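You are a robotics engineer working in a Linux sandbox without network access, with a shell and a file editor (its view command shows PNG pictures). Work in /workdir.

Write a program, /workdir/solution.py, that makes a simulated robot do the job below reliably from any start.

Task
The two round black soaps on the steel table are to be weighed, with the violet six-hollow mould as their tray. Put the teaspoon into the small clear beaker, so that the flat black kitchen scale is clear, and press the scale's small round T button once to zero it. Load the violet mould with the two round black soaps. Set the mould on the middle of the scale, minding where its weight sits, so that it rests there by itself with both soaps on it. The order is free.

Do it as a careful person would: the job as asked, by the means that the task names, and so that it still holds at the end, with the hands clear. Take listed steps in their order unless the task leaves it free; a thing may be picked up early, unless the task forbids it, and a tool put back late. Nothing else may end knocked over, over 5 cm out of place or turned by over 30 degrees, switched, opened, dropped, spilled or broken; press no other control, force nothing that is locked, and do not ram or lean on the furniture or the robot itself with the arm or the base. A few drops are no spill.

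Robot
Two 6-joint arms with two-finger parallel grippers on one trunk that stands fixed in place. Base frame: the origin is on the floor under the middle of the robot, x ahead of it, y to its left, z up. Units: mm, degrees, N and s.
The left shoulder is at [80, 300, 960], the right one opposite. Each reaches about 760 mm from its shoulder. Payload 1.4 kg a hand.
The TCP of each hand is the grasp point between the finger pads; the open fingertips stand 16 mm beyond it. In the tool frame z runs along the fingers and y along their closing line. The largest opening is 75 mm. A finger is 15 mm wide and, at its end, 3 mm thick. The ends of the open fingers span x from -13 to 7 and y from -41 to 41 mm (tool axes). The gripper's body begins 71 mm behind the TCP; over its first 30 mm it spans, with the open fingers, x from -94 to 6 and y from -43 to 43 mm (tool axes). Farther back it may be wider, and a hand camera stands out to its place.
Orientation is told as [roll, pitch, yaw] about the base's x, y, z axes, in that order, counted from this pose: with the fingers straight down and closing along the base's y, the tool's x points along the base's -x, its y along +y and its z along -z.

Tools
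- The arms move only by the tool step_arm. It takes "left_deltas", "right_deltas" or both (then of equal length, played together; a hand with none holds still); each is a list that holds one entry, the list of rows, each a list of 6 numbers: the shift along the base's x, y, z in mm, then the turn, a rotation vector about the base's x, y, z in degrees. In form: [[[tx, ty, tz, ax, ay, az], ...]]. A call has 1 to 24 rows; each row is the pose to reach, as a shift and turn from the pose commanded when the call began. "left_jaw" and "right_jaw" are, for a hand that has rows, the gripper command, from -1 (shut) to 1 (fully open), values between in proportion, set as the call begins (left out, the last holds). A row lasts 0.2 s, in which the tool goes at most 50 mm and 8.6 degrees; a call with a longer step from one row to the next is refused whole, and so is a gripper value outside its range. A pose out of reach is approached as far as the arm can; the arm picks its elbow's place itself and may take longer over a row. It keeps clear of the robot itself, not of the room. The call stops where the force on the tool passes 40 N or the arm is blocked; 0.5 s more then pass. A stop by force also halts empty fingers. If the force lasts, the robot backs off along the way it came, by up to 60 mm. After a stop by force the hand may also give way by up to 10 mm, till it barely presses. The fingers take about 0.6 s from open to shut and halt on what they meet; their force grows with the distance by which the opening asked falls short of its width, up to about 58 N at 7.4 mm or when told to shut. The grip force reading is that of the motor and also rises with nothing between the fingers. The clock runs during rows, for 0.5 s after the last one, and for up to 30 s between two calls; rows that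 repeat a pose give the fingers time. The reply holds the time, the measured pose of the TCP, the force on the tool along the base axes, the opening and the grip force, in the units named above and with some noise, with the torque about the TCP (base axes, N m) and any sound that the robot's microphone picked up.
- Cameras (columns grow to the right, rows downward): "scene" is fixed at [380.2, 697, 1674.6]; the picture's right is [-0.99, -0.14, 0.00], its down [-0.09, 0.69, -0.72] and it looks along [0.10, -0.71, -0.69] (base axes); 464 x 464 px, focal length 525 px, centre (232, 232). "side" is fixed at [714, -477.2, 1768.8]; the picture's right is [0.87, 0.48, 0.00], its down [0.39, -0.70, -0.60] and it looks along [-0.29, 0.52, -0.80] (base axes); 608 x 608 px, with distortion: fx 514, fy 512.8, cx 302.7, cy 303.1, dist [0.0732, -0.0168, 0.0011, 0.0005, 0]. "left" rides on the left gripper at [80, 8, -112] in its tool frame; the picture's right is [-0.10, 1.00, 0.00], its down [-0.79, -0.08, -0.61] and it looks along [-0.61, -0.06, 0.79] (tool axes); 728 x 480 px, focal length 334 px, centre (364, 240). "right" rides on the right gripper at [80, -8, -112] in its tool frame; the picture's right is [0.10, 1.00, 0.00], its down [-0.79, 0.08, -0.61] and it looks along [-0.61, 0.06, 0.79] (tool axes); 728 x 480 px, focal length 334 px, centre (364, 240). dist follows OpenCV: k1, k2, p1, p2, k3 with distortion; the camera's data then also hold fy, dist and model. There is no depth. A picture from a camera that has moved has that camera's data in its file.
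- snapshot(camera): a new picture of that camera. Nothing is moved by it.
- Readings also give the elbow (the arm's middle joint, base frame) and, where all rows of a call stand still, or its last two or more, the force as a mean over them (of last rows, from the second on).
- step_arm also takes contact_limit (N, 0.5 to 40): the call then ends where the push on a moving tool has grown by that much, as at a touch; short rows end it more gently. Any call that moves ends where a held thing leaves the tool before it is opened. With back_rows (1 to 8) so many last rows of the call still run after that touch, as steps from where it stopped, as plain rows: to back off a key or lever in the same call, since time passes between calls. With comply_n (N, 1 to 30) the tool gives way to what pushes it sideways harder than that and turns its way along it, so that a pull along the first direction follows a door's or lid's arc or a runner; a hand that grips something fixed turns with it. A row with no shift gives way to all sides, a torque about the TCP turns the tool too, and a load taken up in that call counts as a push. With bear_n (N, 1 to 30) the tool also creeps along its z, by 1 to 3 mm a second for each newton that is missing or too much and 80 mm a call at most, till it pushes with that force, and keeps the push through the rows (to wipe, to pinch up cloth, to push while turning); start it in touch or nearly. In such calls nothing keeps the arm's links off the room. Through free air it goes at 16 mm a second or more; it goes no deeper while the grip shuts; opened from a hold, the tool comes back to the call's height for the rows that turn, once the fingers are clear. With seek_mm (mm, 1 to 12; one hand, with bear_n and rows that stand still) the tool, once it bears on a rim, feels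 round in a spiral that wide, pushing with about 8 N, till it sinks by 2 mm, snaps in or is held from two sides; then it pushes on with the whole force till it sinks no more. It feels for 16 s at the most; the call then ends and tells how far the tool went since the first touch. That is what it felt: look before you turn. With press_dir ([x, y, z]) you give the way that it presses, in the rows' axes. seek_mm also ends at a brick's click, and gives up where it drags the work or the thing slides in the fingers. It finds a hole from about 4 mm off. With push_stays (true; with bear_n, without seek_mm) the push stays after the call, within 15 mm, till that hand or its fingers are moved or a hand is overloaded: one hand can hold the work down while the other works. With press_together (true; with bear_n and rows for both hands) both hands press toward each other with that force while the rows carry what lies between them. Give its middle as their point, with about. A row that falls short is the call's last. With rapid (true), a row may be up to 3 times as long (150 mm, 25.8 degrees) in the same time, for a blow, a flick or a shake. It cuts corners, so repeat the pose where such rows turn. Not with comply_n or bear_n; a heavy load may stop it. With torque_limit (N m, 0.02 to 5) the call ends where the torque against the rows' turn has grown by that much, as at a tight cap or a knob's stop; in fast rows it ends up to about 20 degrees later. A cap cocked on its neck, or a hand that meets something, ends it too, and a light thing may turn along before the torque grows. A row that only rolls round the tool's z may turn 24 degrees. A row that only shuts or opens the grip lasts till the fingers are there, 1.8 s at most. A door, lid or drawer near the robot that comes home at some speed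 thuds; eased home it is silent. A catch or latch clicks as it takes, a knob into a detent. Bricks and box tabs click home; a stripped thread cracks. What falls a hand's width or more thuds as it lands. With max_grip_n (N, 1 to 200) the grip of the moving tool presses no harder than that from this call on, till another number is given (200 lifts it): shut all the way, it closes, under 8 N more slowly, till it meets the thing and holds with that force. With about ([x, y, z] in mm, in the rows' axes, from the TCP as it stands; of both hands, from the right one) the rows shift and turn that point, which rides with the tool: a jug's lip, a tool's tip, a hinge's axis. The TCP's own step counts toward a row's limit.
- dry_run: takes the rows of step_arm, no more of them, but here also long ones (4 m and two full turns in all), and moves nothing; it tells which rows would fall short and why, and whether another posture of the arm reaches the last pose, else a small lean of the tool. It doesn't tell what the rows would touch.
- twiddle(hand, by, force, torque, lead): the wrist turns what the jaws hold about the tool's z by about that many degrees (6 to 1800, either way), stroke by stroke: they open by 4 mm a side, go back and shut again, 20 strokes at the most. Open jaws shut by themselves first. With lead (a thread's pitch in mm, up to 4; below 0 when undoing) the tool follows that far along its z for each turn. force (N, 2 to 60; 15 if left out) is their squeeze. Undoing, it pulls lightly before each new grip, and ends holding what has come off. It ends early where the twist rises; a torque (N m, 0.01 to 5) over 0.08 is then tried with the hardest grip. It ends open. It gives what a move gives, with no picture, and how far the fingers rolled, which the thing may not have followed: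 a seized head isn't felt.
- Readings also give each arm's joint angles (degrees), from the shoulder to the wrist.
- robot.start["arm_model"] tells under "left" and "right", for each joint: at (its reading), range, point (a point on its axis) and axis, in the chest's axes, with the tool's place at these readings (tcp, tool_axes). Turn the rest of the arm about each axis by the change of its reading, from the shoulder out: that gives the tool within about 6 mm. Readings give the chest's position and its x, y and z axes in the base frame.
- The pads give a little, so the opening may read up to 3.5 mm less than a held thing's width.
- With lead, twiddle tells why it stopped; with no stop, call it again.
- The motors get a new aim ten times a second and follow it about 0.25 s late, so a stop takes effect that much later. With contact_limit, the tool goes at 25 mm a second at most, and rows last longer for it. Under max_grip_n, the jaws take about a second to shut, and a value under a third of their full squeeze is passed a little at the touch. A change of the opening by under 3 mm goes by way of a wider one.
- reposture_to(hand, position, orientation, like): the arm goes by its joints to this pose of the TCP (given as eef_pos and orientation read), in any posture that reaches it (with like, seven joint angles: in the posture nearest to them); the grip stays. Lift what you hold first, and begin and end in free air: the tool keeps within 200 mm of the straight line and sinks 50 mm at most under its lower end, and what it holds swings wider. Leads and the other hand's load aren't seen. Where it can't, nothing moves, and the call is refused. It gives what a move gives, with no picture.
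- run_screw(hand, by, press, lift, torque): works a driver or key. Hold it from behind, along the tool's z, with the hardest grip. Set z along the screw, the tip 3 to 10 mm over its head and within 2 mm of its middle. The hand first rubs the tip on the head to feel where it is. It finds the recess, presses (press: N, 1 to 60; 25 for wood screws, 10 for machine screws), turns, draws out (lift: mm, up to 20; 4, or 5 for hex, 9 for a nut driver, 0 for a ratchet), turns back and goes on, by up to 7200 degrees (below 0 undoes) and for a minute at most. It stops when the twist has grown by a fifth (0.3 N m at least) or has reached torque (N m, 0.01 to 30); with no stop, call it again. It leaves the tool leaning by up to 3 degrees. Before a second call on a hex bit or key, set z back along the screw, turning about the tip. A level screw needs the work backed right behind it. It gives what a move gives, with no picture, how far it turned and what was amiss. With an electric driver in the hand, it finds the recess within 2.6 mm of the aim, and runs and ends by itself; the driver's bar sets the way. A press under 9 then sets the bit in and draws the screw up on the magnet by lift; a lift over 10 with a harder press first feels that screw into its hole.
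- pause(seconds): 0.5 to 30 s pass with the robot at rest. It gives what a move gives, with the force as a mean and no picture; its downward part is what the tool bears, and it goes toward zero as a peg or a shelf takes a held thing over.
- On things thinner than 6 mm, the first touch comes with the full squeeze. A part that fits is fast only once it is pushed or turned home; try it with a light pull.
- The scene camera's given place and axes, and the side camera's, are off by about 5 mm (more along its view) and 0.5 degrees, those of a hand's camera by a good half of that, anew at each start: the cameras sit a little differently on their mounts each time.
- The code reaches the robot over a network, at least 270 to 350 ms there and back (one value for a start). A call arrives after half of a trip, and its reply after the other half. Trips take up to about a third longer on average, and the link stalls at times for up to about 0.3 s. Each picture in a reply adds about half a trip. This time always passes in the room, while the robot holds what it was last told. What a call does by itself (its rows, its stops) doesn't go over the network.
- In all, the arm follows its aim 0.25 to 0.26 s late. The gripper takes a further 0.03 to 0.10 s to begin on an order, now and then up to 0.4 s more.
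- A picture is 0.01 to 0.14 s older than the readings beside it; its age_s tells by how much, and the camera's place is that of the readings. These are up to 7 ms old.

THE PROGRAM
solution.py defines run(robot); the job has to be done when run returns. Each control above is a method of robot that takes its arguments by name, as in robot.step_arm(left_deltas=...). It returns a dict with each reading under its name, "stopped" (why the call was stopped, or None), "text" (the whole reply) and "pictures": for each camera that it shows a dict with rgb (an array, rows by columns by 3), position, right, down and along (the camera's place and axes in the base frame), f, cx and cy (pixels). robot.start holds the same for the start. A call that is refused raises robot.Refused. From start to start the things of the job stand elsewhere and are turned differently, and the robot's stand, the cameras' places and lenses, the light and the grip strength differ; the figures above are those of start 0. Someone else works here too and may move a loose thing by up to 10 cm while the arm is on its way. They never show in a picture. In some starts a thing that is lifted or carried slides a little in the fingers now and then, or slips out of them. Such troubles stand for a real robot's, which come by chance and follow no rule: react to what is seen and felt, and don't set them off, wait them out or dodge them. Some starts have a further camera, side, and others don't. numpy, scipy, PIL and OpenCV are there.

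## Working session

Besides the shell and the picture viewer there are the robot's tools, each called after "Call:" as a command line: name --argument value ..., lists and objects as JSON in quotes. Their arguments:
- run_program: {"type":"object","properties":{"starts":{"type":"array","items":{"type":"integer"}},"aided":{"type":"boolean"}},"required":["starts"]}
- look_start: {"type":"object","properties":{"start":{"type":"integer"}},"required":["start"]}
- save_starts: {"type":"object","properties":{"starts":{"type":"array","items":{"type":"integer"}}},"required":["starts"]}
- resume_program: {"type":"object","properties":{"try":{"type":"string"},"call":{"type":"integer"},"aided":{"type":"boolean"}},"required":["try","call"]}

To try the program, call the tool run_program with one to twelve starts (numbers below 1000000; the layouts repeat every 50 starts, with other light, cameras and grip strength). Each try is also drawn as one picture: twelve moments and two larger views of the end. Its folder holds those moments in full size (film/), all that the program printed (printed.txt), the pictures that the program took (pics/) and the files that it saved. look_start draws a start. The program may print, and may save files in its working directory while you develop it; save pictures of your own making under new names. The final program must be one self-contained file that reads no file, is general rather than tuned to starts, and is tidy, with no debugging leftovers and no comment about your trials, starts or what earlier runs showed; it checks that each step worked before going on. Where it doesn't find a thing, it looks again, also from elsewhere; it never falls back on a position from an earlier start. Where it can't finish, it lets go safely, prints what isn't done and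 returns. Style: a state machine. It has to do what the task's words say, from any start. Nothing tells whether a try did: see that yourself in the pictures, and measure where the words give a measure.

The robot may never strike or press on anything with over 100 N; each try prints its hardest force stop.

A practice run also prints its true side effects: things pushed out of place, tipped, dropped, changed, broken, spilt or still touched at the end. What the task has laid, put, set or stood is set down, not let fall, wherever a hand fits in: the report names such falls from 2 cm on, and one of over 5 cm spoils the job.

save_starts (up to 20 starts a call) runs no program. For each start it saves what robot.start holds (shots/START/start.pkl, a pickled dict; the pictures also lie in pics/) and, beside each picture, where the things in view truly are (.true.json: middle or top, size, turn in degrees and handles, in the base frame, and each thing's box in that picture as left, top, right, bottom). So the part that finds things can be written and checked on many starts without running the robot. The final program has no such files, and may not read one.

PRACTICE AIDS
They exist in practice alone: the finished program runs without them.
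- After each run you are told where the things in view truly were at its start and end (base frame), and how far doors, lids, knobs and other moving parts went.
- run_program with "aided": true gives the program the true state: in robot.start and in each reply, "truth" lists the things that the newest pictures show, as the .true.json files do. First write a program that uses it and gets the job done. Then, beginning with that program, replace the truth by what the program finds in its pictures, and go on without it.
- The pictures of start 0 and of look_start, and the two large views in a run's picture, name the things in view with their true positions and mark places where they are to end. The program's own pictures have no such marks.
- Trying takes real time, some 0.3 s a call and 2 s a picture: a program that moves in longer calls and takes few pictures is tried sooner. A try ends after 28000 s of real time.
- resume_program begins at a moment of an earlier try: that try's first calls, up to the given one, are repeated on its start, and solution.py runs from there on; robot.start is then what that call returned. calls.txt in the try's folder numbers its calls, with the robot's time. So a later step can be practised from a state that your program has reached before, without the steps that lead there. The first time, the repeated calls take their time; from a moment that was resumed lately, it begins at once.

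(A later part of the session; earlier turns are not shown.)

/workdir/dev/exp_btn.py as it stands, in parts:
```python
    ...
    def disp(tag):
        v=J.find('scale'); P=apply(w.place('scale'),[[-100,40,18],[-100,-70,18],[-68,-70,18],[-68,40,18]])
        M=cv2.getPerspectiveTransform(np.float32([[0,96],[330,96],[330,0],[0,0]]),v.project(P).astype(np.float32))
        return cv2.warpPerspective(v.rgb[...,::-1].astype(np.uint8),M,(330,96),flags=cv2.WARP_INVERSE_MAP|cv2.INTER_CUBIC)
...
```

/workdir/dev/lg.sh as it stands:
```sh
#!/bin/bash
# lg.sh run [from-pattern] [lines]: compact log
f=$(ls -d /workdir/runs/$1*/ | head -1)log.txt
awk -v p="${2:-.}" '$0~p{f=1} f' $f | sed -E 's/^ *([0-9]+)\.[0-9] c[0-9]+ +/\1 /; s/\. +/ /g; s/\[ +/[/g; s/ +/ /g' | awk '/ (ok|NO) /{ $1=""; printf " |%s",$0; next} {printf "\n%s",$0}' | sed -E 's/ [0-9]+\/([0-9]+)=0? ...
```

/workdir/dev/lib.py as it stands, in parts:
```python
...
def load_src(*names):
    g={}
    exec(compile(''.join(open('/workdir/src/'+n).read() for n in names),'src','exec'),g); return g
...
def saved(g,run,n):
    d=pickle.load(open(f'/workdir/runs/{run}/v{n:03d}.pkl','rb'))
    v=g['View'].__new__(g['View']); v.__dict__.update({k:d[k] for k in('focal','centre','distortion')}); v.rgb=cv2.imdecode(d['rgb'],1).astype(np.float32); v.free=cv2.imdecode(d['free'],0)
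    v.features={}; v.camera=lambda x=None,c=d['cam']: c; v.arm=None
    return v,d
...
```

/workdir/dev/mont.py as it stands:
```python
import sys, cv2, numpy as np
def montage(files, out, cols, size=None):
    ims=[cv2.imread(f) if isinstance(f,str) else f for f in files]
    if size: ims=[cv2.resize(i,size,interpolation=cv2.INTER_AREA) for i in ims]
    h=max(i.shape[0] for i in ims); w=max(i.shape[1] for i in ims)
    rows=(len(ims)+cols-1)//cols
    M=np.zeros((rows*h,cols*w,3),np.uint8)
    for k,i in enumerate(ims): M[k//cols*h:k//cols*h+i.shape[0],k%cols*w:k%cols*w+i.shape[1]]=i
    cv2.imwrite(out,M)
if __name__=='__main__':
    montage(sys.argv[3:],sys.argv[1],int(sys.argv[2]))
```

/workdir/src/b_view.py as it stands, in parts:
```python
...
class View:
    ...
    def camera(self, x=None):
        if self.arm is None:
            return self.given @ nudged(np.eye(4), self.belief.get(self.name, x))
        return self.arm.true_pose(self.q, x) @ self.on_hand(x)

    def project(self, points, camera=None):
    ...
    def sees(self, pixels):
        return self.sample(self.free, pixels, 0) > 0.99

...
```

```bash
cd /workdir; cat src/b_view.py src/c_room.py src/d_things.py
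```

```text
# ---------------------------------------------------------------- pictures

FINGER_OUTER = np.array([[7.1, 19.6, -44.5], [7.1, 13.3, -29.5], [7.1, 6.9, -14.5], [7.1, 5.0, -4.5],
                         [7.1, 3.3, 5.5], [7.1, 2.0, 12.5]])
FINGER_INNER = np.array([[-32.0, 0, -21.5], [-24.4, 0, -9.5], [-18.1, 0, 0.5], [-11.0, 0, 8.5], [-6.5, 0, 13.5]])
FINGER_REST = np.array([[7.1, 0, 16], [-6, 0, 16], [7.1, 0, -60], [7.1, 27, -58], [-60, 0, -40]])


def finger_points(points, width, side):
    return (points + [0, width / 2, 0]) * [1, side, 1]


class Edges:
    """Points on a thing's edges. Across each, a feature of the picture falls along the normal
    (a step) or peaks (a ridge). The real edge may lie off them by slack."""

    def __init__(self, points, tangents, normals, feature, ridge=False, weight=1.0, slack=0.0):
        self.points, self.tangents, self.normals = points, unit(tangents), normals
        self.feature, self.ridge, self.weight, self.slack = feature, ridge, weight, slack

    @classmethod
    def chain(cls, corners, normal, feature, step=4.0, **options):
        """Along a polyline; without a normal, the feature falls to the right of a level line."""
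        corners = np.asarray(corners, float)
        along = np.r_[0, np.cumsum(np.linalg.norm(np.diff(corners, axis=0), axis=1))]
        count = max(int(along[-1] / step), 2)
        at = (np.arange(count) + 0.5) * along[-1] / count
        place = lambda s: np.stack([np.interp(s, along, corners[:, k]) for k in range(3)], 1)
        tangents = unit(place(at + step / 4) - place(at - step / 4))
        normals = np.cross(tangents, Z) if normal is None else np.tile(normal, (count, 1))
        return cls(place(at), tangents, normals, feature, **options)

    def only(self, chosen):
        return Edges(self.points[chosen], self.tangents[chosen], self.normals[chosen],
                     self.feature, self.ridge, self.weight, self.slack)


def ring(centre, radius, first=0.0, last=360.0):
    a = np.radians(np.linspace(first, last, 97))
    return np.asarray(centre, float) + radius * np.stack([np.cos(a), np.sin(a), 0 * a], 1)


def rounded_box(centre, half_x, half_y, radius):
    corners = [ring(np.add(centre, [sx * (half_x - radius), sy * (half_y - radius), 0]), radius, 90 * k, 90 * k + 90)
               for k, (sx, sy) in enumerate(((1, 1), (-1, 1), (-1, -1), (1, -1)))]
    return np.vstack(corners + [corners[0][:1]])


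class View:
    """A picture with its camera, whose true pose is a function of the belief."""

    def __init__(self, name, picture, belief, arm=None):
        self.name, self.belief, self.arm = name, belief, arm
        self.rgb = np.asarray(picture["rgb"])[..., :3].astype(np.float32)
        left, _, right = np.linalg.svd(np.array([picture[k] for k in ("right", "down", "along")], float).T)
        self.given = pose(picture["position"], left @ right)
        self.focal = np.array([picture["f"], picture.get("fy", picture["f"])], float)
        self.centre = np.array([picture["cx"], picture["cy"]], float) - 0.5
        self.distortion = picture.get("dist")
        self.features = {}
        self.free = np.ones(self.rgb.shape[:2], np.uint8)
        if arm is None:
            self.errors = [name]
            if name not in belief.part:
                belief.set(name, 0, [5, 5, 10, 0.5, 0.5, 0.5])
        else:
            if arm.mount is None:
                arm.mount = inverse(arm.reading) @ self.given
            self.q = arm.chain.joints(self.given @ inverse(arm.mount))
            self.width = arm.width
            self.errors = arm.errors + [name + " mount"]

    def on_hand(self, x=None):
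        return nudged(self.arm.mount, self.belief.get(self.name + " mount", x))

    def camera(self, x=None):
        if self.arm is None:
            return self.given @ nudged(np.eye(4), self.belief.get(self.name, x))
        return self.arm.true_pose(self.q, x) @ self.on_hand(x)

    def project(self, points, camera=None):
        camera = self.camera() if camera is None else camera
        d = (points - camera[:3, 3]) @ camera[:3, :3]
        uv = np.where(d[..., 2:] > 5, d[..., :2] / np.maximum(d[..., 2:], 5), 9.0)
        if self.distortion is not None:
            k1, k2, p1, p2, k3 = self.distortion
            u, v = uv[..., 0], uv[..., 1]
            r = np.minimum(u * u + v * v, 1.5)
            gain = 1 + r * (k1 + r * (k2 + r * k3))
            uv = np.stack([u * gain + 2 * p1 * u * v + p2 * (r + 2 * u * u),
                           v * gain + 2 * p2 * u * v + p1 * (r + 2 * v * v)], -1)
        return uv * self.focal + self.centre

    def hide(self, pixels, border=5):
        hull = cv2.convexHull(np.clip(pixels, -3000, 3000).astype(np.int32))
        cv2.fillConvexPoly(self.free, hull, 0)
        cv2.polylines(self.free, [hull], True, 0, 2 * border)

    def hide_balls(self, balls):
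        camera = self.camera()
        depths = (balls[:, :3] - camera[:3, 3]) @ camera[:3, 2]
        for (u, v), depth, radius in zip(self.project(balls[:, :3], camera), depths, balls[:, 3]):
            if depth > 60:
                cv2.circle(self.free, (int(u), int(v)), int((radius + 6) * self.focal[0] / depth), 0, -1)

    def hide_fingers(self):
        for side in (-1, 1):
            points = finger_points(np.vstack([FINGER_OUTER, FINGER_INNER, FINGER_REST]), self.width, side)
            self.hide(self.project(points, self.on_hand()))
        rail = np.array([[x, y, -45] for x in (-92, -120) for y in (-80, 80)] + [[7, -75, -60], [7, 75, -60]])
        self.free[int(self.project(rail, self.on_hand())[:, 1].min()):] = 0

    def sees(self, pixels):
        return self.sample(self.free, pixels, 0) > 0.99

    @staticmethod
    def sample(image, pixels, outside=np.nan):
        return map_coordinates(image, [pixels[..., 1], pixels[..., 0]], np.float32, 1, cval=outside)

    def feature(self, name):
        """A number for each pixel, scaled so that a clear edge steps by about 1. 'dark' is 'light' negated."""
        if name not in self.features:
            r, g, b = cv2.split(cv2.GaussianBlur(self.rgb, (0, 0), 0.8))
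            self.features[name] = {
                "violet": lambda: (np.minimum(r, b) - 0.7 * g) / 40,
                "light": lambda: np.log((r + g + b) / 3 + 25),
                "dark": lambda: -np.log((r + g + b) / 3 + 25),
                "black": lambda: -np.log(np.minimum((r + g + b) / 3 + 4 * np.maximum(np.minimum(r, b) - g - 6, 0), 170) + 25),
                "orange": lambda: (r - b - 0.25 * r - 12) / 25,
                "green": lambda: np.maximum(g - (r + b) / 2, -12) / 16,
            }[name]()
        return self.features[name]

    def across(self, edges, camera):
        """Where the edge points show, and the edges' normals there."""
        at = self.project(edges.points, camera)
        tangent = unit(self.project(edges.points + 0.3 * edges.tangents, camera) - at)
        normal = tangent[:, ::-1] * [1, -1]
        outward = self.project(edges.points + 0.3 * edges.normals, camera) - at
        return at, normal * np.where((outward * normal).sum(1) < 0, -1, 1)[:, None]

    def measure(self, edges, camera, reach):
        """For each edge point: its slope over the camera's twist, the offset to the picture's edge, its strength."""
        at, normal = self.across(edges, camera)
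        s = np.arange(-reach - 3, reach + 3.01, 0.5)
        pixels = at[:, None] + s[:, None] * normal[:, None]
        profile = np.where(self.sees(pixels), self.sample(self.feature(edges.feature), pixels), np.nan)
        if edges.ridge:
            response = profile[:, 6:-6] - np.maximum(profile[:, :-12], profile[:, 12:])
        else:
            response = profile[:, 4:-8] - profile[:, 8:-4]
        s = s[6:-6]
        visible = np.isfinite(response[:, len(s) // 2])
        response = np.nan_to_num(response)
        k = np.clip((np.sqrt(np.maximum(response, 0)) * np.exp(-0.4 * (s / reach) ** 2)).argmax(1), 1, len(s) - 2)
        a, b, c = (response[np.arange(len(k)), k + j] for j in (-1, 0, 1))
        offset = s[k] + 0.5 * np.clip(0.5 * (a - c) / np.minimum(a - 2 * b + c, -1e-6), -1, 1)
        ray = edges.points - camera[:3, 3]
        d = ray @ camera[:3, :3]
        depth = np.maximum(d[:, 2:], 5)
        pull = normal * self.focal / depth
        pull = np.c_[pull, -(pull * d[:, :2] / depth).sum(1)] @ camera[:3, :3].T
        return (-np.c_[pull, np.radians(np.cross(ray, pull))], offset, np.where(visible, b, np.nan),
                edges.slack * self.focal[0] / depth[:, 0])

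    def shift_to_match(self, outline, camera, reach=72):
        """Coarse search for a camera that is off by some degrees. Gives the twist to try first."""
        best, fields = (-np.inf, None), {}
        for name in {edges.feature for edges in outline}:
            smooth = cv2.GaussianBlur(self.feature(name), (0, 0), 3)
            slopes = np.stack([cv2.Sobel(smooth, cv2.CV_32F, 1, 0), cv2.Sobel(smooth, cv2.CV_32F, 0, 1)]) / 8
            slopes *= self.free / (np.hypot(*slopes) + 0.04)
            fields[name] = np.pad(slopes, ((0, 0), (reach, reach), (reach, reach)))
        for roll in (-6, -3, 0, 3, 6):
            for ahead in (-12, 0, 12):
                twist = np.r_[camera[:3, 2] * ahead, camera[:3, 2] * roll]
                score, spots = np.zeros((reach + 1, reach + 1), np.float32), []
                for edges in outline:
                    at, normal = self.across(edges, nudged(camera, twist))
                    inside = ((at > 0) & (at < np.array(self.free.shape[::-1]) - 1)).all(1)
                    spots.append(at[inside])
                    for (u, v), n in zip(at[inside].astype(int), normal[inside] * edges.weight):
                        patch = fields[edges.feature][:, v:v + 2 * reach + 1:2, u:u + 2 * reach + 1:2]
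                        score -= n[0] * patch[0] + n[1] * patch[1]
                if score.max() > best[0] and score.max() > 0:
                    shift = 2.0 * np.array(np.unravel_index(score.argmax(), score.shape))[::-1] - reach
                    was = np.vstack(spots).mean(0)
                    rays = unit(np.c_[(np.array([was + shift, was]) - self.centre) / self.focal, [1, 1]])
                    best = score.max(), twist + np.r_[0, 0, 0, camera[:3, :3] @ np.degrees(np.cross(*rays))]
        return best[1]

    def scores(self, kind, centre, reach):
        """How well a thing matches at each yaw on a level grid of places round the centre."""
        outline_for, yaws, cell, mark = kind.outline, kind.yaws, kind.cell, kind.mark
        camera = self.camera()
        eye = camera[:3, 3] - centre
        pad = int(max(np.abs(e.points[:, :2]).max() for e in outline_for(eye)) * 1.5 / cell) + 2
        nx, ny = 2 * (np.asarray(reach) / cell).astype(int) + 1
        grid = np.stack(np.meshgrid(np.arange(nx + 2 * pad) - pad - nx // 2, np.arange(ny + 2 * pad) - pad - ny // 2,
                                    [0], indexing="ij"), -1)[:, :, 0] * cell + centre
        blur = max(0.35 * cell * self.focal[0] / np.linalg.norm(eye), 0.3)

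        @lru_cache(None)
        def flat(feature, level):
            pixels = self.project(grid + level * Z, camera)
            return (self.sample(cv2.GaussianBlur(self.feature(feature), (0, 0), blur), pixels, 0),
                    cv2.erode(self.sees(pixels).astype(np.uint8), np.ones((5, 5))))

        @lru_cache(None)
        def response(feature, ridge, level, direction):
            image, seen = flat(feature, level)
            across, along = np.tensordot(spin(2, -direction)[:2, :2], np.mgrid[-5:6, -5:6], 1)

            def strip(offset):
                kernel = np.exp(-0.5 * ((across - offset) / 0.6) ** 2 - 0.5 * (along / 1.8) ** 2)
                return cv2.filter2D(image, -1, kernel / kernel.sum())

            if ridge:
                rise = np.maximum(strip(0) - np.maximum(strip(-3), strip(3)), -0.01)
            else:
                rise = (strip(-1.3) - strip(1.3)) / 5
            return seen * rise / (np.abs(rise) + 0.03)

        total = np.zeros((len(yaws), nx, ny), np.float32)
        for score, R in zip(total, spin(2, yaws)):
            outline = outline_for(eye @ R)
            for edges in outline:
                points, directions = edges.points @ R.T, np.round(heading(edges.normals @ R.T) / 20) % 18 * 20
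                cells = np.round(points[:, :2] / cell).astype(int) + pad
                for (i, j), level, direction in zip(cells, 3 * np.round(points[:, 2] / 3), directions):
                    score += edges.weight * response(edges.feature, edges.ridge, level, direction)[i:i + nx, j:j + ny]
            score /= sum(e.weight * len(e.points) for e in outline)
        if mark:
            feature, height, radius = mark
            disc = cv2.getStructuringElement(cv2.MORPH_ELLIPSE, (2 * int(radius / cell) + 1,) * 2)
            total *= 0.5 + 0.5 * np.clip(cv2.dilate(np.multiply(*flat(feature, height)), disc), 0, 1)[pad:-pad, pad:-pad]
        return grid[pad:-pad, pad:-pad], total

    def fit(self, outline, relative, names, coarse=False, reach=None, needed=0.6, fewest=25):
        """Match an outline to the picture and, if enough of it is there, let the belief learn from it.

        relative(x) is the camera's pose in the outline's frame. Tells whether it matched."""
        camera = relative(self.belief.x)
        H = self.belief.slope(relative, names)
        spread = H @ self.belief.P @ H.T + np.diag(np.square([0.25, 0.25, 0.25, 0.04, 0.04, 0.04]))
        twist = self.shift_to_match(outline, camera) if coarse else np.zeros(6)
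        if twist is None:
            return False
        reach = reach or (16 if self.arm else 7)
        for width in np.geomspace(reach, 3 if self.arm else 2, 8).round():
            parts = [self.measure(edges, nudged(camera, twist), width) for edges in outline]
            J, offset, strength, slack = (np.concatenate(column) for column in zip(*parts))
            seen = np.isfinite(strength)
            trust = np.clip(np.nan_to_num(strength) / 0.1 - 0.4, 0, 1)
            trust *= np.concatenate([np.full(len(e.points), e.weight) for e in outline])
            weights = trust
            for _ in range(5):
                weights = weights / (max(width / 2, 1.2) ** 2 + (2 * slack) ** 2)
                information, pull = (J.T * weights) @ J, (J.T * weights) @ offset
                change = np.linalg.solve(information + inverse(spread), pull - inverse(spread) @ twist)
                miss = offset - J @ change
                weights = trust / (1 + (miss / np.hypot(max(width / 3, 0.8), slack)) ** 2) ** 2
            twist = twist_between(camera, nudged(nudged(camera, twist), change))
        found = (np.abs(miss) < np.hypot(1.3, slack)) & (np.nan_to_num(strength) > 0.07)
        share = found.sum() / max(seen.sum(), 1) if found.sum() >= fewest else 0.0
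        if share < needed or twist @ inverse(spread) @ twist > 60:
            return False
        self.belief.update(H, spread, twist, information)
        return True

    def fit_fingers(self):
        outline = [Edges.chain(finger_points(points, self.width, side), np.array([0, side * way, 0]), "dark", 2.0)
                   for side in (-1, 1) for points, way in ((FINGER_OUTER, 1), (FINGER_INNER, -1))]
        return self.fit(outline, self.on_hand, [self.name + " mount"], reach=25)

    def fit_thing(self, name, outline, **options):
        return self.fit(outline, lambda x: inverse(place_of(self.belief, name, x)) @ self.camera(x),
                        self.errors + [name, "table"], **options)


def place_of(belief, name, x=None):
    """A thing's frame: its origin is under its middle, on what it stands on."""
    px, py, yaw, height, rise_x, rise_y = belief.get(name, x)
    return pose([px, py, belief.get("table", x)[0] + height], spin(1, -rise_x) @ spin(0, rise_y) @ spin(2, yaw))


# ---------------------------------------------------------------- keeping clear

#         half length, half width, corner radius, height
SIZES = {"scale": (110, 85, 20, 18), "mould": (86, 125.5, 12, 30), "beaker": (37, 37, 37, 95),
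         "soap": (32.5, 32.5, 32.5, 24), "spoon": (70, 14, 14, 14), "handle": (58, 58, 58, 135)}
HOLLOWED = {"beaker": {"wall": 4}, "handle": {"floor": 90}}


def gap_to(size, points, wall=np.inf, floor=-np.inf):
    """Signed distance from points, in a thing's frame, to the upright prism that holds it, or to its wall."""
    half_x, half_y, radius, height = size
    dx, dy = np.abs(points[..., 0]) - half_x + radius, np.abs(points[..., 1]) - half_y + radius
    aside = np.hypot(np.maximum(dx, 0), np.maximum(dy, 0)) + np.minimum(np.maximum(dx, dy), 0) - radius
    aside, above = np.maximum(aside, -aside - wall), np.maximum(points[..., 2] - height, floor - points[..., 2])
    return np.hypot(np.maximum(aside, 0), np.maximum(above, 0)) + np.minimum(np.maximum(aside, above), 0)


def beads(first, last, count):
    """A row of balls, each given as x, y, z, radius."""
    return np.linspace(first, last, count)


def fingertip_balls(width):
    return np.array([[x, side * (width / 2 + 1.5), z, 1.5] for side in (-1, 1)
                     for x, z in ((5.5, 14.5), (-5, 14.5), (5.5, 2), (-15, 2))])


def hand_balls(width):
    """The hand behind its fingertips, with its camera and wrist."""
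    half = width / 2
    side = np.vstack([beads([4, half + 3, -10, 3], [-2, half + 13, -52, 10], 4),
                      beads([-21, half + 3, -10, 3], [-30, half + 5, -22, 4], 2),
                      beads([-45, half + 6, -34, 6], [-84, half + 8, -56, 10], 3),
                      beads([-14, 28, -78, 22], [-74, 28, -78, 22], 3)])
    return np.vstack([side, side * [1, -1, 1, 1], beads([-44, 0, -115, 45], [-44, 0, -175, 48], 2),
                      beads([25, 0, -102, 9], [62, 0, -112, 9], 3), beads([88, -6, -118, 15], [88, 6, -118, 15], 2)])


class Room:
    """The table and the things on it, each a frame and a kind."""

    def __init__(self, table, solids):
        self.table, self.solids = table, [(inverse(frame), kind) for frame, kind in solids]

    def distance(self, points):
        least = points[..., 2] - self.table
        for into, kind in self.solids:
            inside = points @ into[:3, :3].T + into[:3, 3]
            least = np.minimum(least, gap_to(SIZES[kind], inside, **HOLLOWED.get(kind, {})))
        return least

    def gap(self, T, balls):
        """Least distance to anything from balls that ride on the poses T."""
        return (self.distance(apply(T, balls[:, :3])) - balls[:, 3]).min(-1)


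def moved_balls(T, balls):
    return np.c_[apply(T, balls[:, :3]), balls[:, 3]]


def combinations(*choices):
    return [column.ravel() for column in np.meshgrid(*choices, indexing="ij")]


def whole_hand(width):
    return np.vstack([fingertip_balls(width), hand_balls(width)])


def joint_line(arm, first, last, speed):
    """Joint readings after first up to last, at about so many mm a row."""
    poses = arm.chain.tool(np.linspace(first, last, 9))
    longest = max(length(twist_between(a, b)) for a, b in zip(poses, poses[1:]))
    return np.linspace(first, last, int(8 * longest / speed) + 2)[1:]


def route(arm, goal, room, balls, speed):
    """The joint readings along the shortest way to a true pose that keeps well clear."""
    def stops(T):
        return [[]] + [[arm.chain.within(arm.joints_for(arm.raised(T, by)), 2.5)] for by in (30, 60, 110, 180)]

    end, best = arm.chain.within(arm.joints_for(goal), 1.5), (-np.inf, None)
    for first, second in product(stops(arm.true_pose()), stops(goal)):
        corners = [arm.q, *first, *second, end]
        path = np.vstack([joint_line(arm, a, b, speed) for a, b in zip(corners, corners[1:])])
        gaps = room.gap(arm.true_pose(np.vstack([arm.q, path])), balls)
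        steps = np.arange(len(gaps))
        wanted = np.minimum(28, np.minimum(gaps[0] + 8 * steps, gaps[-1] + 8 * steps[::-1]))
        merit = (gaps - wanted).min() - 0.15 * len(path)
        if merit > best[0]:
            best = merit, path
    return best[1]


def strain(arm, room, balls, *poses):
    """For each set of hand poses: 0 if all are easy, more near a joint's end or a thing, inf if one can't be."""
    margin = np.min([arm.margin(T) for T in poses], 0)
    gap, near = np.zeros(margin.shape), margin > 2
    gap[near] = np.min([room.gap(T[near], balls) for T in poses], 0)
    return np.where(gap > 2, np.maximum(8 - margin, 0) + np.maximum(10 - gap, 0), np.inf)


def viewpoint(arm, point, room, balls, swing, distance):
    """A hand pose whose camera has the point in the clear part of its picture, from about swing to the side."""
    turned, tilt, away = combinations(np.arange(-60, 61, 15), np.arange(0, 46, 5), distance + np.arange(-40, 281, 40))
    R = hand_turn(heading(point - arm.chain.base) + turned, tilt)
    T = pinch(point, R, [80, 0, -112] + away[:, None] * unit(np.array([-0.35, 0, 1])))
    cost = np.abs(turned - swing) * 0.6 + np.abs(tilt - 12) + np.abs(away - distance) * 0.15
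    cost += 50 * np.maximum(5 - arm.margin(T), 0) + 10 * np.maximum(35 - room.gap(T, balls), 0)
    return T[cost.argmin()]


# ---------------------------------------------------------------- what the things look like
# Each outline is in the thing's frame and depends on where the eye is in that frame.

HOLLOWS = [(x, y) for x in (-40.5, 40.5) for y in (-79, 0, 79)]
MOULD_EDGES = [Edges.chain(rounded_box([0, 0, 30], 86, 125.5, 12), None, "violet", 6)] + [
    Edges.chain(ring([x, y, 30], 33)[::-1], None, "violet", 7) for x, y in HOLLOWS]
SCALE_RIM = Edges.chain(rounded_box([0, 0, 18], 110, 85, 20), None, "black", 5, slack=0.4)
SCALE_DISPLAY = Edges.chain(rounded_box([-86.5, 0, 18], 12.5, 31, 1), None, "green", 3, weight=2.0)
BEAKER_EDGES = [Edges.chain(ring([0, 0, z], r), None, "dark", 3.5, ridge=True, slack=0.8)
                for r, z in ((34.8, 95), (24, 0.5))]

#                         along, half width, height
SPOON_SHAPE = np.array([[-69, 3.0, 3], [-65, 4.6, 3], [-55, 4.8, 3], [-40, 4.3, 3.5], [-30, 3.9, 5], [0, 2.8, 10],
                        [18, 2.5, 13], [25, 4, 11], [32, 11, 10], [40, 14, 9.5], [48, 14.5, 9], [58, 12.5, 8],
                        [66, 7.5, 7], [70, 2, 7]])
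OVERTURNED_SPOON_SHAPE = np.c_[SPOON_SHAPE[:, :2], 16 - SPOON_SHAPE @ [0.07, 0, 1]]


def mould_outline(eye):
    return MOULD_EDGES


def scale_outline(eye):
    return [SCALE_RIM.only(((eye - SCALE_RIM.points) * SCALE_RIM.normals).sum(1) < 10), SCALE_DISPLAY]


def beaker_outline(eye):
    return BEAKER_EDGES


def soap_outline(eye):
    """The far top edge and the flanks; on the near side the soap merges with its mirror image."""
    toward = heading(eye)
    aside = np.degrees(np.arccos(32.3 / max(np.hypot(*eye[:2]), 33)))
    outline = [Edges.chain(ring([0, 0, 21], 31.7, toward + aside, toward + 360 - aside), None, "black", 2.5, slack=1.2)]
    for angle in (toward - aside, toward + aside):
        out = spin(2, angle) @ X
        outline.append(Edges.chain([32.3 * out + 2 * Z, 32.3 * out + 20 * Z], out, "black", 3, slack=0.6))
    return outline


def spoon_outline(eye, shape=SPOON_SHAPE):
    rim = np.vstack([shape * [1, -1, 1], shape[::-1]])
    return [Edges.chain(rim, None, "light", 3, slack=0.6 + 1.5 * (1 - unit(eye)[2]) ** 2)]


def spoon_stencils(yaw):
    """For the bowl and the handle: weights on a 2 mm grid, above 0 on the spoon and below 0 round it."""
    along, across = np.tensordot(spin(2, -yaw)[:2, :2], 2 * np.mgrid[-44:45, -44:45], 1)
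    outside = np.hypot(np.maximum(np.abs(across) - np.interp(along, *SPOON_SHAPE.T[:2]), 0),
                       np.maximum(np.abs(along) - 70, 0))
    for part in (along > 22, along < 22):
        on, around = part & (outside < 2), part & (outside > 7) & (outside < 15)
        yield on / on.sum() - 1.5 * around / around.sum()


Kind = namedtuple("Kind", "outline yaws cell score share mark", defaults=[None])
KINDS = {"mould": Kind(mould_outline, np.arange(-90, 90, 3), 3.0, 0.35, 0.5),
         "scale": Kind(scale_outline, np.arange(-180, 180, 4), 3.0, 0.45, 0.55),
         "beaker": Kind(beaker_outline, [0], 1.5, 0.33, 0.45),
         "soap": Kind(soap_outline, [0], 2.0, 0.55, 0.6, ("orange", 21, 22)),
         "spoon": Kind(spoon_outline, np.arange(-180, 180, 4), 1.5, 0.5, 0.45)}
OVERTURNED = {"soap": KINDS["soap"]._replace(mark=None),
              "spoon": KINDS["spoon"]._replace(outline=partial(spoon_outline, shape=OVERTURNED_SPOON_SHAPE))}
SOAPS = ("soap 1", "soap 2")
THINGS = ("mould", "scale", *SOAPS, "beaker", "spoon")
PAN = np.array([18.0, 0, 18])
BUTTON = np.array([-86.0, -55, 21])


def kind_of(name):
    return name.split()[0]


def footprint(kind):
    """Points round and under a thing's foot, in its frame."""
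    half_x, half_y, radius, _ = SIZES[kind]
    rim = Edges.chain(rounded_box([0, 0, 0], half_x, half_y, radius), None, None, 10).points
    return np.vstack([rim * share for share in (1, 0.8, 0.6, 0.4, 0.2)])


def body_balls(name):
    """Points round the foot and the top of a thing, in its frame."""
    half_x, half_y, radius, height = SIZES[kind_of(name)]
    foot = Edges.chain(rounded_box([0, 0, 0], half_x, half_y, radius), None, None, 16).points
    return np.pad(np.vstack([foot, foot + height * Z]), ((0, 0), (0, 1)))
```

```bash
cd /workdir; ls runs | tail -12; for s in 130 131 133 134 136 137; do echo == $s; grep -n -E "click|DROP mould|take .* mould|jaw" runs/035_start$s/log.txt | awk '/zero|click/{f=1} f' | grep -B3 -A3 click | tail -7 | cut -c1-150; done
```

```text
034_start125
034_start127
034_start128
034_start129
035_start130
035_start131
035_start133
035_start134
035_start136
035_start137
035_start138
035_start140
== 130
611: 415.4 c252    r jaw 56 -> 55.7
682: 460.3 c278    r jaw 0 -> 0.1
684: 462.5 c279    r jaw 75 -> 74.8
745: 488.7 c295  -- take right mould
762: 502.7 c304    !! None ['heard: click']
763: 502.7 c304    r jaw 0 -> 18.5
776: 516.8 c312    r jaw 56 -> 56.7
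== 131
593: 393.4 c231    r jaw 75 -> 75.2
613: 400.1 c236  -- take left mould
635: 421.1 c250    l jaw 0 -> 19.2
638: 428.1 c253    !! None ['heard: click']
639: 429.5 c254    !! DROP mould 11 22
642: 431.6 c255    l jaw 56 -> 55.4
693: 458.1 c271  -- take left mould
== 133
580: 430.3 c244    l jaw 56 -> 56.1
633: 461.9 c260  -- take left mould
651: 478.2 c270    l jaw 0 -> 18.8
654: 483.6 c273    !! None ['heard: click']
655: 485.1 c274    !! DROP mould 5 21
658: 487.5 c275    l jaw 56 -> 56.0
712: 521.2 c292  -- take left mould
== 134
462: 329.8 c195    r jaw 75 -> 74.8
490: 338.2 c202  -- take left mould
510: 356.8 c214    l jaw 0 -> 20.1
513: 363.6 c217    !! None ['heard: click']
514: 365.1 c218    !! DROP mould 12 22
517: 366.9 c219    l jaw 56 -> 56.1
573: 396.4 c237  -- take left mould
== 136
437: 336.0 c192    r jaw 75 -> 75.1
458: 342.5 c197  -- take left mould
476: 359.6 c207    l jaw 0 -> 18.9
479: 365.9 c210    !! None ['heard: click']
480: 367.5 c211    !! DROP mould 8 22
483: 369.5 c212    l jaw 56 -> 55.7
536: 402.6 c229  -- take left mould
== 137
697: 524.6 c296    r jaw 75 -> 74.9
716: 526.4 c300  -- take right mould
734: 542.4 c310    r jaw 0 -> 18.8
737: 549.1 c313    !! None ['heard: click']
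738: 550.5 c314    !! DROP mould 9 23
741: 552.4 c315    r jaw 56 -> 55.3
794: 582.8 c332  -- take left mould
```

```bash
cd /workdir; ls runs/035_start130 | grep -v pkl; cat runs/035_start130/*.txt | grep -i -E "button|display|tare|zero|scale" | grep -v -E "^ *[0-9.]+ c" | head -20 | cut -c1-400
```

```text
calls.txt
film
film.png
log.txt
pics
printed.txt
solution.py
```

```bash
cd /workdir; ls runs/035_start133/film runs/035_start133/pics | head -30; cat runs/035_start133/printed.txt | cut -c1-200; cat dev/show.py | head -40; dev/lg.sh 035_start133 "set_mould" 70
```

```text
runs/035_start133/film:
00_0s.png
01_27s.png
02_65s.png
03_97s.png
04_129s.png
05_185s.png
06_247s.png
07_318s.png
08_388s.png
09_436s.png
10_494s.png
11_571s.png

runs/035_start133/pics:
000_left.json
000_left.png
000_right.json
000_right.png
000_scene.json
000_scene.png
000_side.json
000_side.png
006_scene.json
006_scene.png
007_side.json
007_side.png
009_left.json
009_left.png
011_scene.json
insert_spoon: the beaker is out of reach with this grip
load_soap: the right arm was stopped: the held thing left the tool
load_soap: the right arm was stopped: the held thing left the tool
load_soap: the right arm was stopped: the held thing left the tool
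set_mould: the left arm was stopped: the held thing left the tool
set_mould: the left arm was stopped: the held thing left the tool
Done.
# show.py cols size run:n:thing[:r] ... crops with the believed outline
from lib import *
from mont import montage
g=load_src('a_core.py','b_view.py','c_room.py','d_things.py')
ims=[]
for a in sys.argv[3:]:
    run,n,name,*r=a.split(':'); run=run.replace('.','_start'); v,d=saved(g,run,int(n)); name=name.replace('_',' '); P=d['places'][name]; c=v.camera()
    v.rgb[v.free==0]*=.75
    L=[g['apply'](P,e.points) for e in g['KINDS'][name.split()[0]].outline(g['apply'](g['inverse'](P),c[:3,3]))]
    im=crop(v,c,P[:3,3]+[0,0,10],float(r[0]) if r else 90,int(sys.argv[2]),L); cv2.putText(im,a,(4,14),0,.45,(0,255,0)); ims.append(im)
montage(ims,'m.png',int(sys.argv[1]))

397 ===== set_mould 
397 pic 70 scene
397 pic 71 side | ok mould n228 .97 s0 [1.8 3.5] 0 | ok scale n134 1.00 s0 [2.5 3.9] 0 | ok soap 1 n52 .92 s1 [2.1 1.5] | ok soap 2 n53 .92 s0 [3.7 1.9] | ok beaker n105 .67 s0 [2.7 4.7] | ok mould n179 .98 s0 [1.7 3.5] 0 | ok scale n157 .81 s0 [2.3 3.8] 0 | N
402 r 10r [290 -336 1067.] tilt 14 miss [-1.9 0 0.5] 0.5 w 75.0 F 6 mg 4 
402 -- take left mould
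407 l 18r [524 -88 971.] tilt 55 miss [-1.4 -0.7 -4.2] 0.5 w 56.1 F 12 mg 4 
407 pic 72 left | ok mould n198 .82 s2 [1.6 3.6] 0 | NO scale n44 .14 s0 [2.4 3.8] 0 | ok soap 1 n45 .42 s0 [2 1.6] | ok soap 2 n56 .71 s0 [3.7 2 ]
409 l 1r [525 -88 958.] tilt 55 miss [0.6 -0.8 -4.3] 0.5 w 56.1 F 9 mg 10 
410 l 1r [525 -87 963.] tilt 55 miss [0.3 0.5 0.9] 0.4 w 56.1 F 15 mg 10 
410 pic 73 left | ok mould n198 .82 s0 [1.5 3.6] 0 | NO scale n43 .05 s0 [2.3 3.8] 0 | NO soap 1 n40 .07 s0 [2 1.6] | NO soap 2 n53 .42 s0 [3.7 2 ]
412 l 1r [523 -87 946.] tilt 55 miss [-2.1 0.1 -6.4] 0.5 w 56.1 F 11 mg 11 
413 l 1r [526 -85 951.] tilt 55 miss [1.1 1.8 -1.4] 0.3 w 56.1 F 4 mg 11 
415 l 1r [525 -88 955.] tilt 56 miss [0.4 -1 3 ] 0.7 w 56.1 F 5 mg 11 
416 l 1r [524 -87 955.] tilt 55 miss [-0.3 0.5 2.5] 0.1 w 56.1 F 2 mg 11 
418 l 4r [524 -87 927.] tilt 55 miss [-0.7 0.3 1.7] 0.2 w 56.1 F 2 mg 12 
419 l 1r [524 -87 927.] tilt 55 miss [-0.6 0.6 1.8] 0.2 w 56.1 F 6 mg 13 T
421 l jaw 0 -> 18.1
421 -- carry left
424 l 6r [526 -87 976.] tilt 56 miss [1.1 -0.5 4.9] 0.7 w 18.1 F 9 mg 9 
428 !! DROP mould 2 22
428 l 21r [538 -71 986.] tilt 58 miss [-49.5 -205.8 16.8] 9.3 w 48.0 F 5 mg 10 [21.6 -16.8 30.6 -15.8 9.7 10.4] [0 0 0 0 0 0.]
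428 ===== recover the left arm was stopped: the held thing left the tool
430 l jaw 56 -> 56.1
435 l 19r [290 341 1088.] tilt 14 miss [1.5 -0.4 21.5] 3.1 w 75.1 F 3 mg 4 [-0.6 -0.2 5.4 -3 -0.7 1.6] [-0.2 -0.6 0.4 -0.4 -0.3 0.3]
435 pic 74 scene
435 pic 75 side | ok mould n311 .86 s1 [1.5 3.4] 0 | ok scale n131 1.00 s1 [2.6 3.7] 0 | ok beaker n105 .69 s0 [3 4.6] | ok mould n311 .85 s1 [1.8 4 ] 0 | ok scale n159 .82 s0 [2.5 3.7] 0 | ok beaker n105 .63 s0 [2.9 4.6]
435 -- find mould
439 r 9r [487 -138 1044.] tilt 30 miss [-1.9 0.8 -2.9] 0.6 w 75.0 F 11 mg 5 
439 pic 76 right | ok mould n291 .77 s1 [1.7 3.7] 0 | ok scale n107 .87 s1 [2.5 3.7] 0 | NO beaker n66 .41 s1 [2.9 4.6]
439 -- find scale
442 r 9r [293 -335 1068.] tilt 15 miss [1.1 1 1.7] 0.5 w 75.0 F 3 mg 4 
446 l 12r [533 135 1044.] tilt 30 miss [-0.4 0.1 3.5] 0.7 w 75.1 F 1 mg 1 
446 pic 77 left | ok mould n271 .68 s1 [1.4 3.6] 0 | ok scale n166 .89 s4 [2.5 3.7] 0
446 -- find soap 1
450 l 12r [289 341 1062.] tilt 12 miss [0.5 -0.4 -4.4] 0.5 w 75.1 F 3 mg 1 
453 r 8r [492 -190 1074.] tilt 30 miss [-1.1 -1.2 0.3] 0.2 w 75.0 F 7 mg 5 
453 pic 78 right | ok mould n300 .78 s2 [1.4 3.9] 0 | ok scale n120 .92 s1 [2.6 3.7] 0
453 cand soap 1 [(0.75, [586.0, -70.0, 930.0]), (0.75, [586.0, -70.0, 930.0]), (0.72, [586.0, -146.0, 930.0])] | ok soap 1 n54 .70 s0 [-0.5 0.3]
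453 -- find soap 2
456 r 2r [493 -124 1075.] tilt 30 miss [-0.3 0.1 1.4] 0.1 w 75.0 F 1 mg 5 
456 pic 79 right | ok mould n248 .82 s1 [1.3 3.9] 0 | ok scale n115 .88 s1 [2.5 3.7] 0 | ok soap 1 n55 .73 s0 [-0.2 0.4] | NO beaker n85 .28 s0 [2.9 4.6]
456 cand soap 2 [(0.75, [589.0, -145.0, 930.0]), (0.75, [589.0, -145.0, 930.0]), (0.73, [587.0, -144.0, 930.0])] | ok soap 2 n55 .75 s0 [0.8 1.4]
456 ===== set_mould 
456 pic 80 scene
456 pic 81 side | ok mould n263 .98 s0 [1.3 3.9] 0 | ok scale n123 1.00 s1 [2.5 3.8] 0 | ok soap 1 n53 .89 s3 [1.1 1.2] | ok soap 2 n53 .92 s2 [2.4 1.8] | ok beaker n105 .65 s0 [2.7 4.7] | ok mould n266 .95 s1 [1.3 3.9] 0 | ok scale n159 .82 s1 [2.4 3.7] 0 | o
461 r 9r [292 -336 1066.] tilt 14 miss [-0 0.4 -0.3] 0.3 w 75.0 F 4 mg 4 
461 -- take left mould
466 l 17r [531 -67 973.] tilt 50 miss [0.8 0.7 -1.5] 0.8 w 56.0 F 2 mg 4 
466 pic 82 left | ok mould n197 .83 s1 [1.3 4 ] 0 | NO scale n62 .52 s2 [2.3 3.7] 0 | ok soap 1 n56 .52 s1 [1.1 1.1] | ok soap 2 n44 .43 s0 [2.8 1.8]
468 l 2r [530 -66 940.] tilt 49 miss [-0.3 1.1 -11.7] 1.4 w 56.0 F 9 mg 8 [-0.2 -0.9 -0.3 -0.1 -0.7 -0 ] [-0.2 -0.6 0.2 -0.4 -0.3 0.2]
469 l 1r [532 -67 952.] tilt 50 miss [1.7 0.2 0.1] 0.4 w 56.0 F 5 mg 9 
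469 pic 83 left | ok mould n178 .79 s6 [1.2 3.9] 0 | NO scale n55 .38 s7 [2.3 3.7] 0 | ok soap 1 n45 .60 s0 [1.2 1.4] | NO soap 2 n29 .21 s0 [2.8 1.8]
471 l 1r [531 -68 954.] tilt 51 miss [1.1 0.1 1.9] 0.6 w 56.0 F 8 mg 9 
472 l 1r [530 -69 952.] tilt 50 miss [-0.2 -0.9 0.2] 0.4 w 56.0 F 4 mg 9 
474 l 4r [531 -68 927.] tilt 50 miss [0.8 -0.2 1.6] 0.3 w 56.0 F 7 mg 10 
475 l 1r [529 -67 920.] tilt 50 miss [-0.8 0.6 -4.5] 0.3 w 56.0 F 3 mg 12 T
478 l jaw 0 -> 18.8
478 -- carry left
480 l 5r [532 -69 974.] tilt 51 miss [1.5 -0.5 9.6] 1.3 w 18.7 F 11 mg 7 [-0.1 0.9 -0.1 0.6 -0.1 -0.1] [-0 0.6 -0.4 0.4 0.1 -0.2]
483 !! None ['heard: click']
485 !! DROP mould 5 21
485 l 20r [554 -25 989.] tilt 54 miss [-33.4 -159.6 25.7] 8.5 w 48.9 F 7 mg 8 [16.8 -10 20.4 -9.2 6.9 8.5] [0 0 0 0 0 0.]
485 ===== recover the left arm was stopped: the held thing left the tool
487 l jaw 56 -> 56.0
489 l 4r [554 -24 1050.] tilt 55 miss [0.4 0.8 11.7] 1.6 w 56.0 F 8 mg 5 [-0 1.1 -0 0.5 0.2 0.1] [-0 0.6 -0.4 0.4 0.2 0.1]
494 l 17r [290 344 1067.] tilt 13 miss [1.1 2.4 1.4] 0.9 w 75.0 F 3 mg 4 
494 pic 84 scene
494 pic 85 side | ok mould n311 .87 s1 [1.8 4.6] 1 | ok scale n96 .99 s0 [2.6 3.6] 0 | ok beaker n105 .64 s0 [2.9 4.6] | ok mould n311 .84 s1 [2.4 5.1] 0 | ok scale n130 .81 s0 [2.6 3.6] 0 | ok beaker n105 .63 s0 [2.9 4.5]
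494 -- find mould
```

```bash
cd /workdir/dev; cat > disp.py <<'E'
# disp.py run... : the display in the last hand picture that shows the scale
from lib import *
from mont import montage
import glob,pickle
g=load_src('a_core.py','b_view.py','c_room.py','d_things.py')
ims=[]
for a in sys.argv[1:]:
    run=a.replace('.','_start'); best=None
    ns=sorted(int(f[-7:-4]) for f in glob.glob(f'/workdir/runs/{run}/v*.pkl'))
    for n in ns[::-1][:9]:
        v,d=saved(g,run,n)
        P=d['places']['scale']; c=v.camera()
        u,w=np.meshgrid(np.linspace(70,-70,420),np.linspace(-62,-110,144))
        px=v.project(g['apply'](P,np.stack([w,u,0*u+18],-1).reshape(-1,3))).reshape(144,420,2).astype(np.float32)
        if not v.sees(px[:,110:310]).all(): continue
        sc=np.linalg.norm(px[0,0]-px[0,-1])*np.linalg.norm(px[0,0]-px[-1,0])
        if best is None or sc>best[0]: best=sc,cv2.remap(v.rgb,px[...,0],px[...,1],cv2.INTER_CUBIC).clip(0,255).astype(np.uint8),n
    if best:
        im=np.ascontiguousarray(best[1]); cv2.putText(im,f'{a}:{best[2]}',(4,14),0,.45,(0,255,0)); ims.append(im)
montage(ims,'m.png',3)
E
python3 disp.py 035.130 035.131 035.133 035.134 035.136 035.137 035.138 035.140 034.125
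```

```text
(no output)
```

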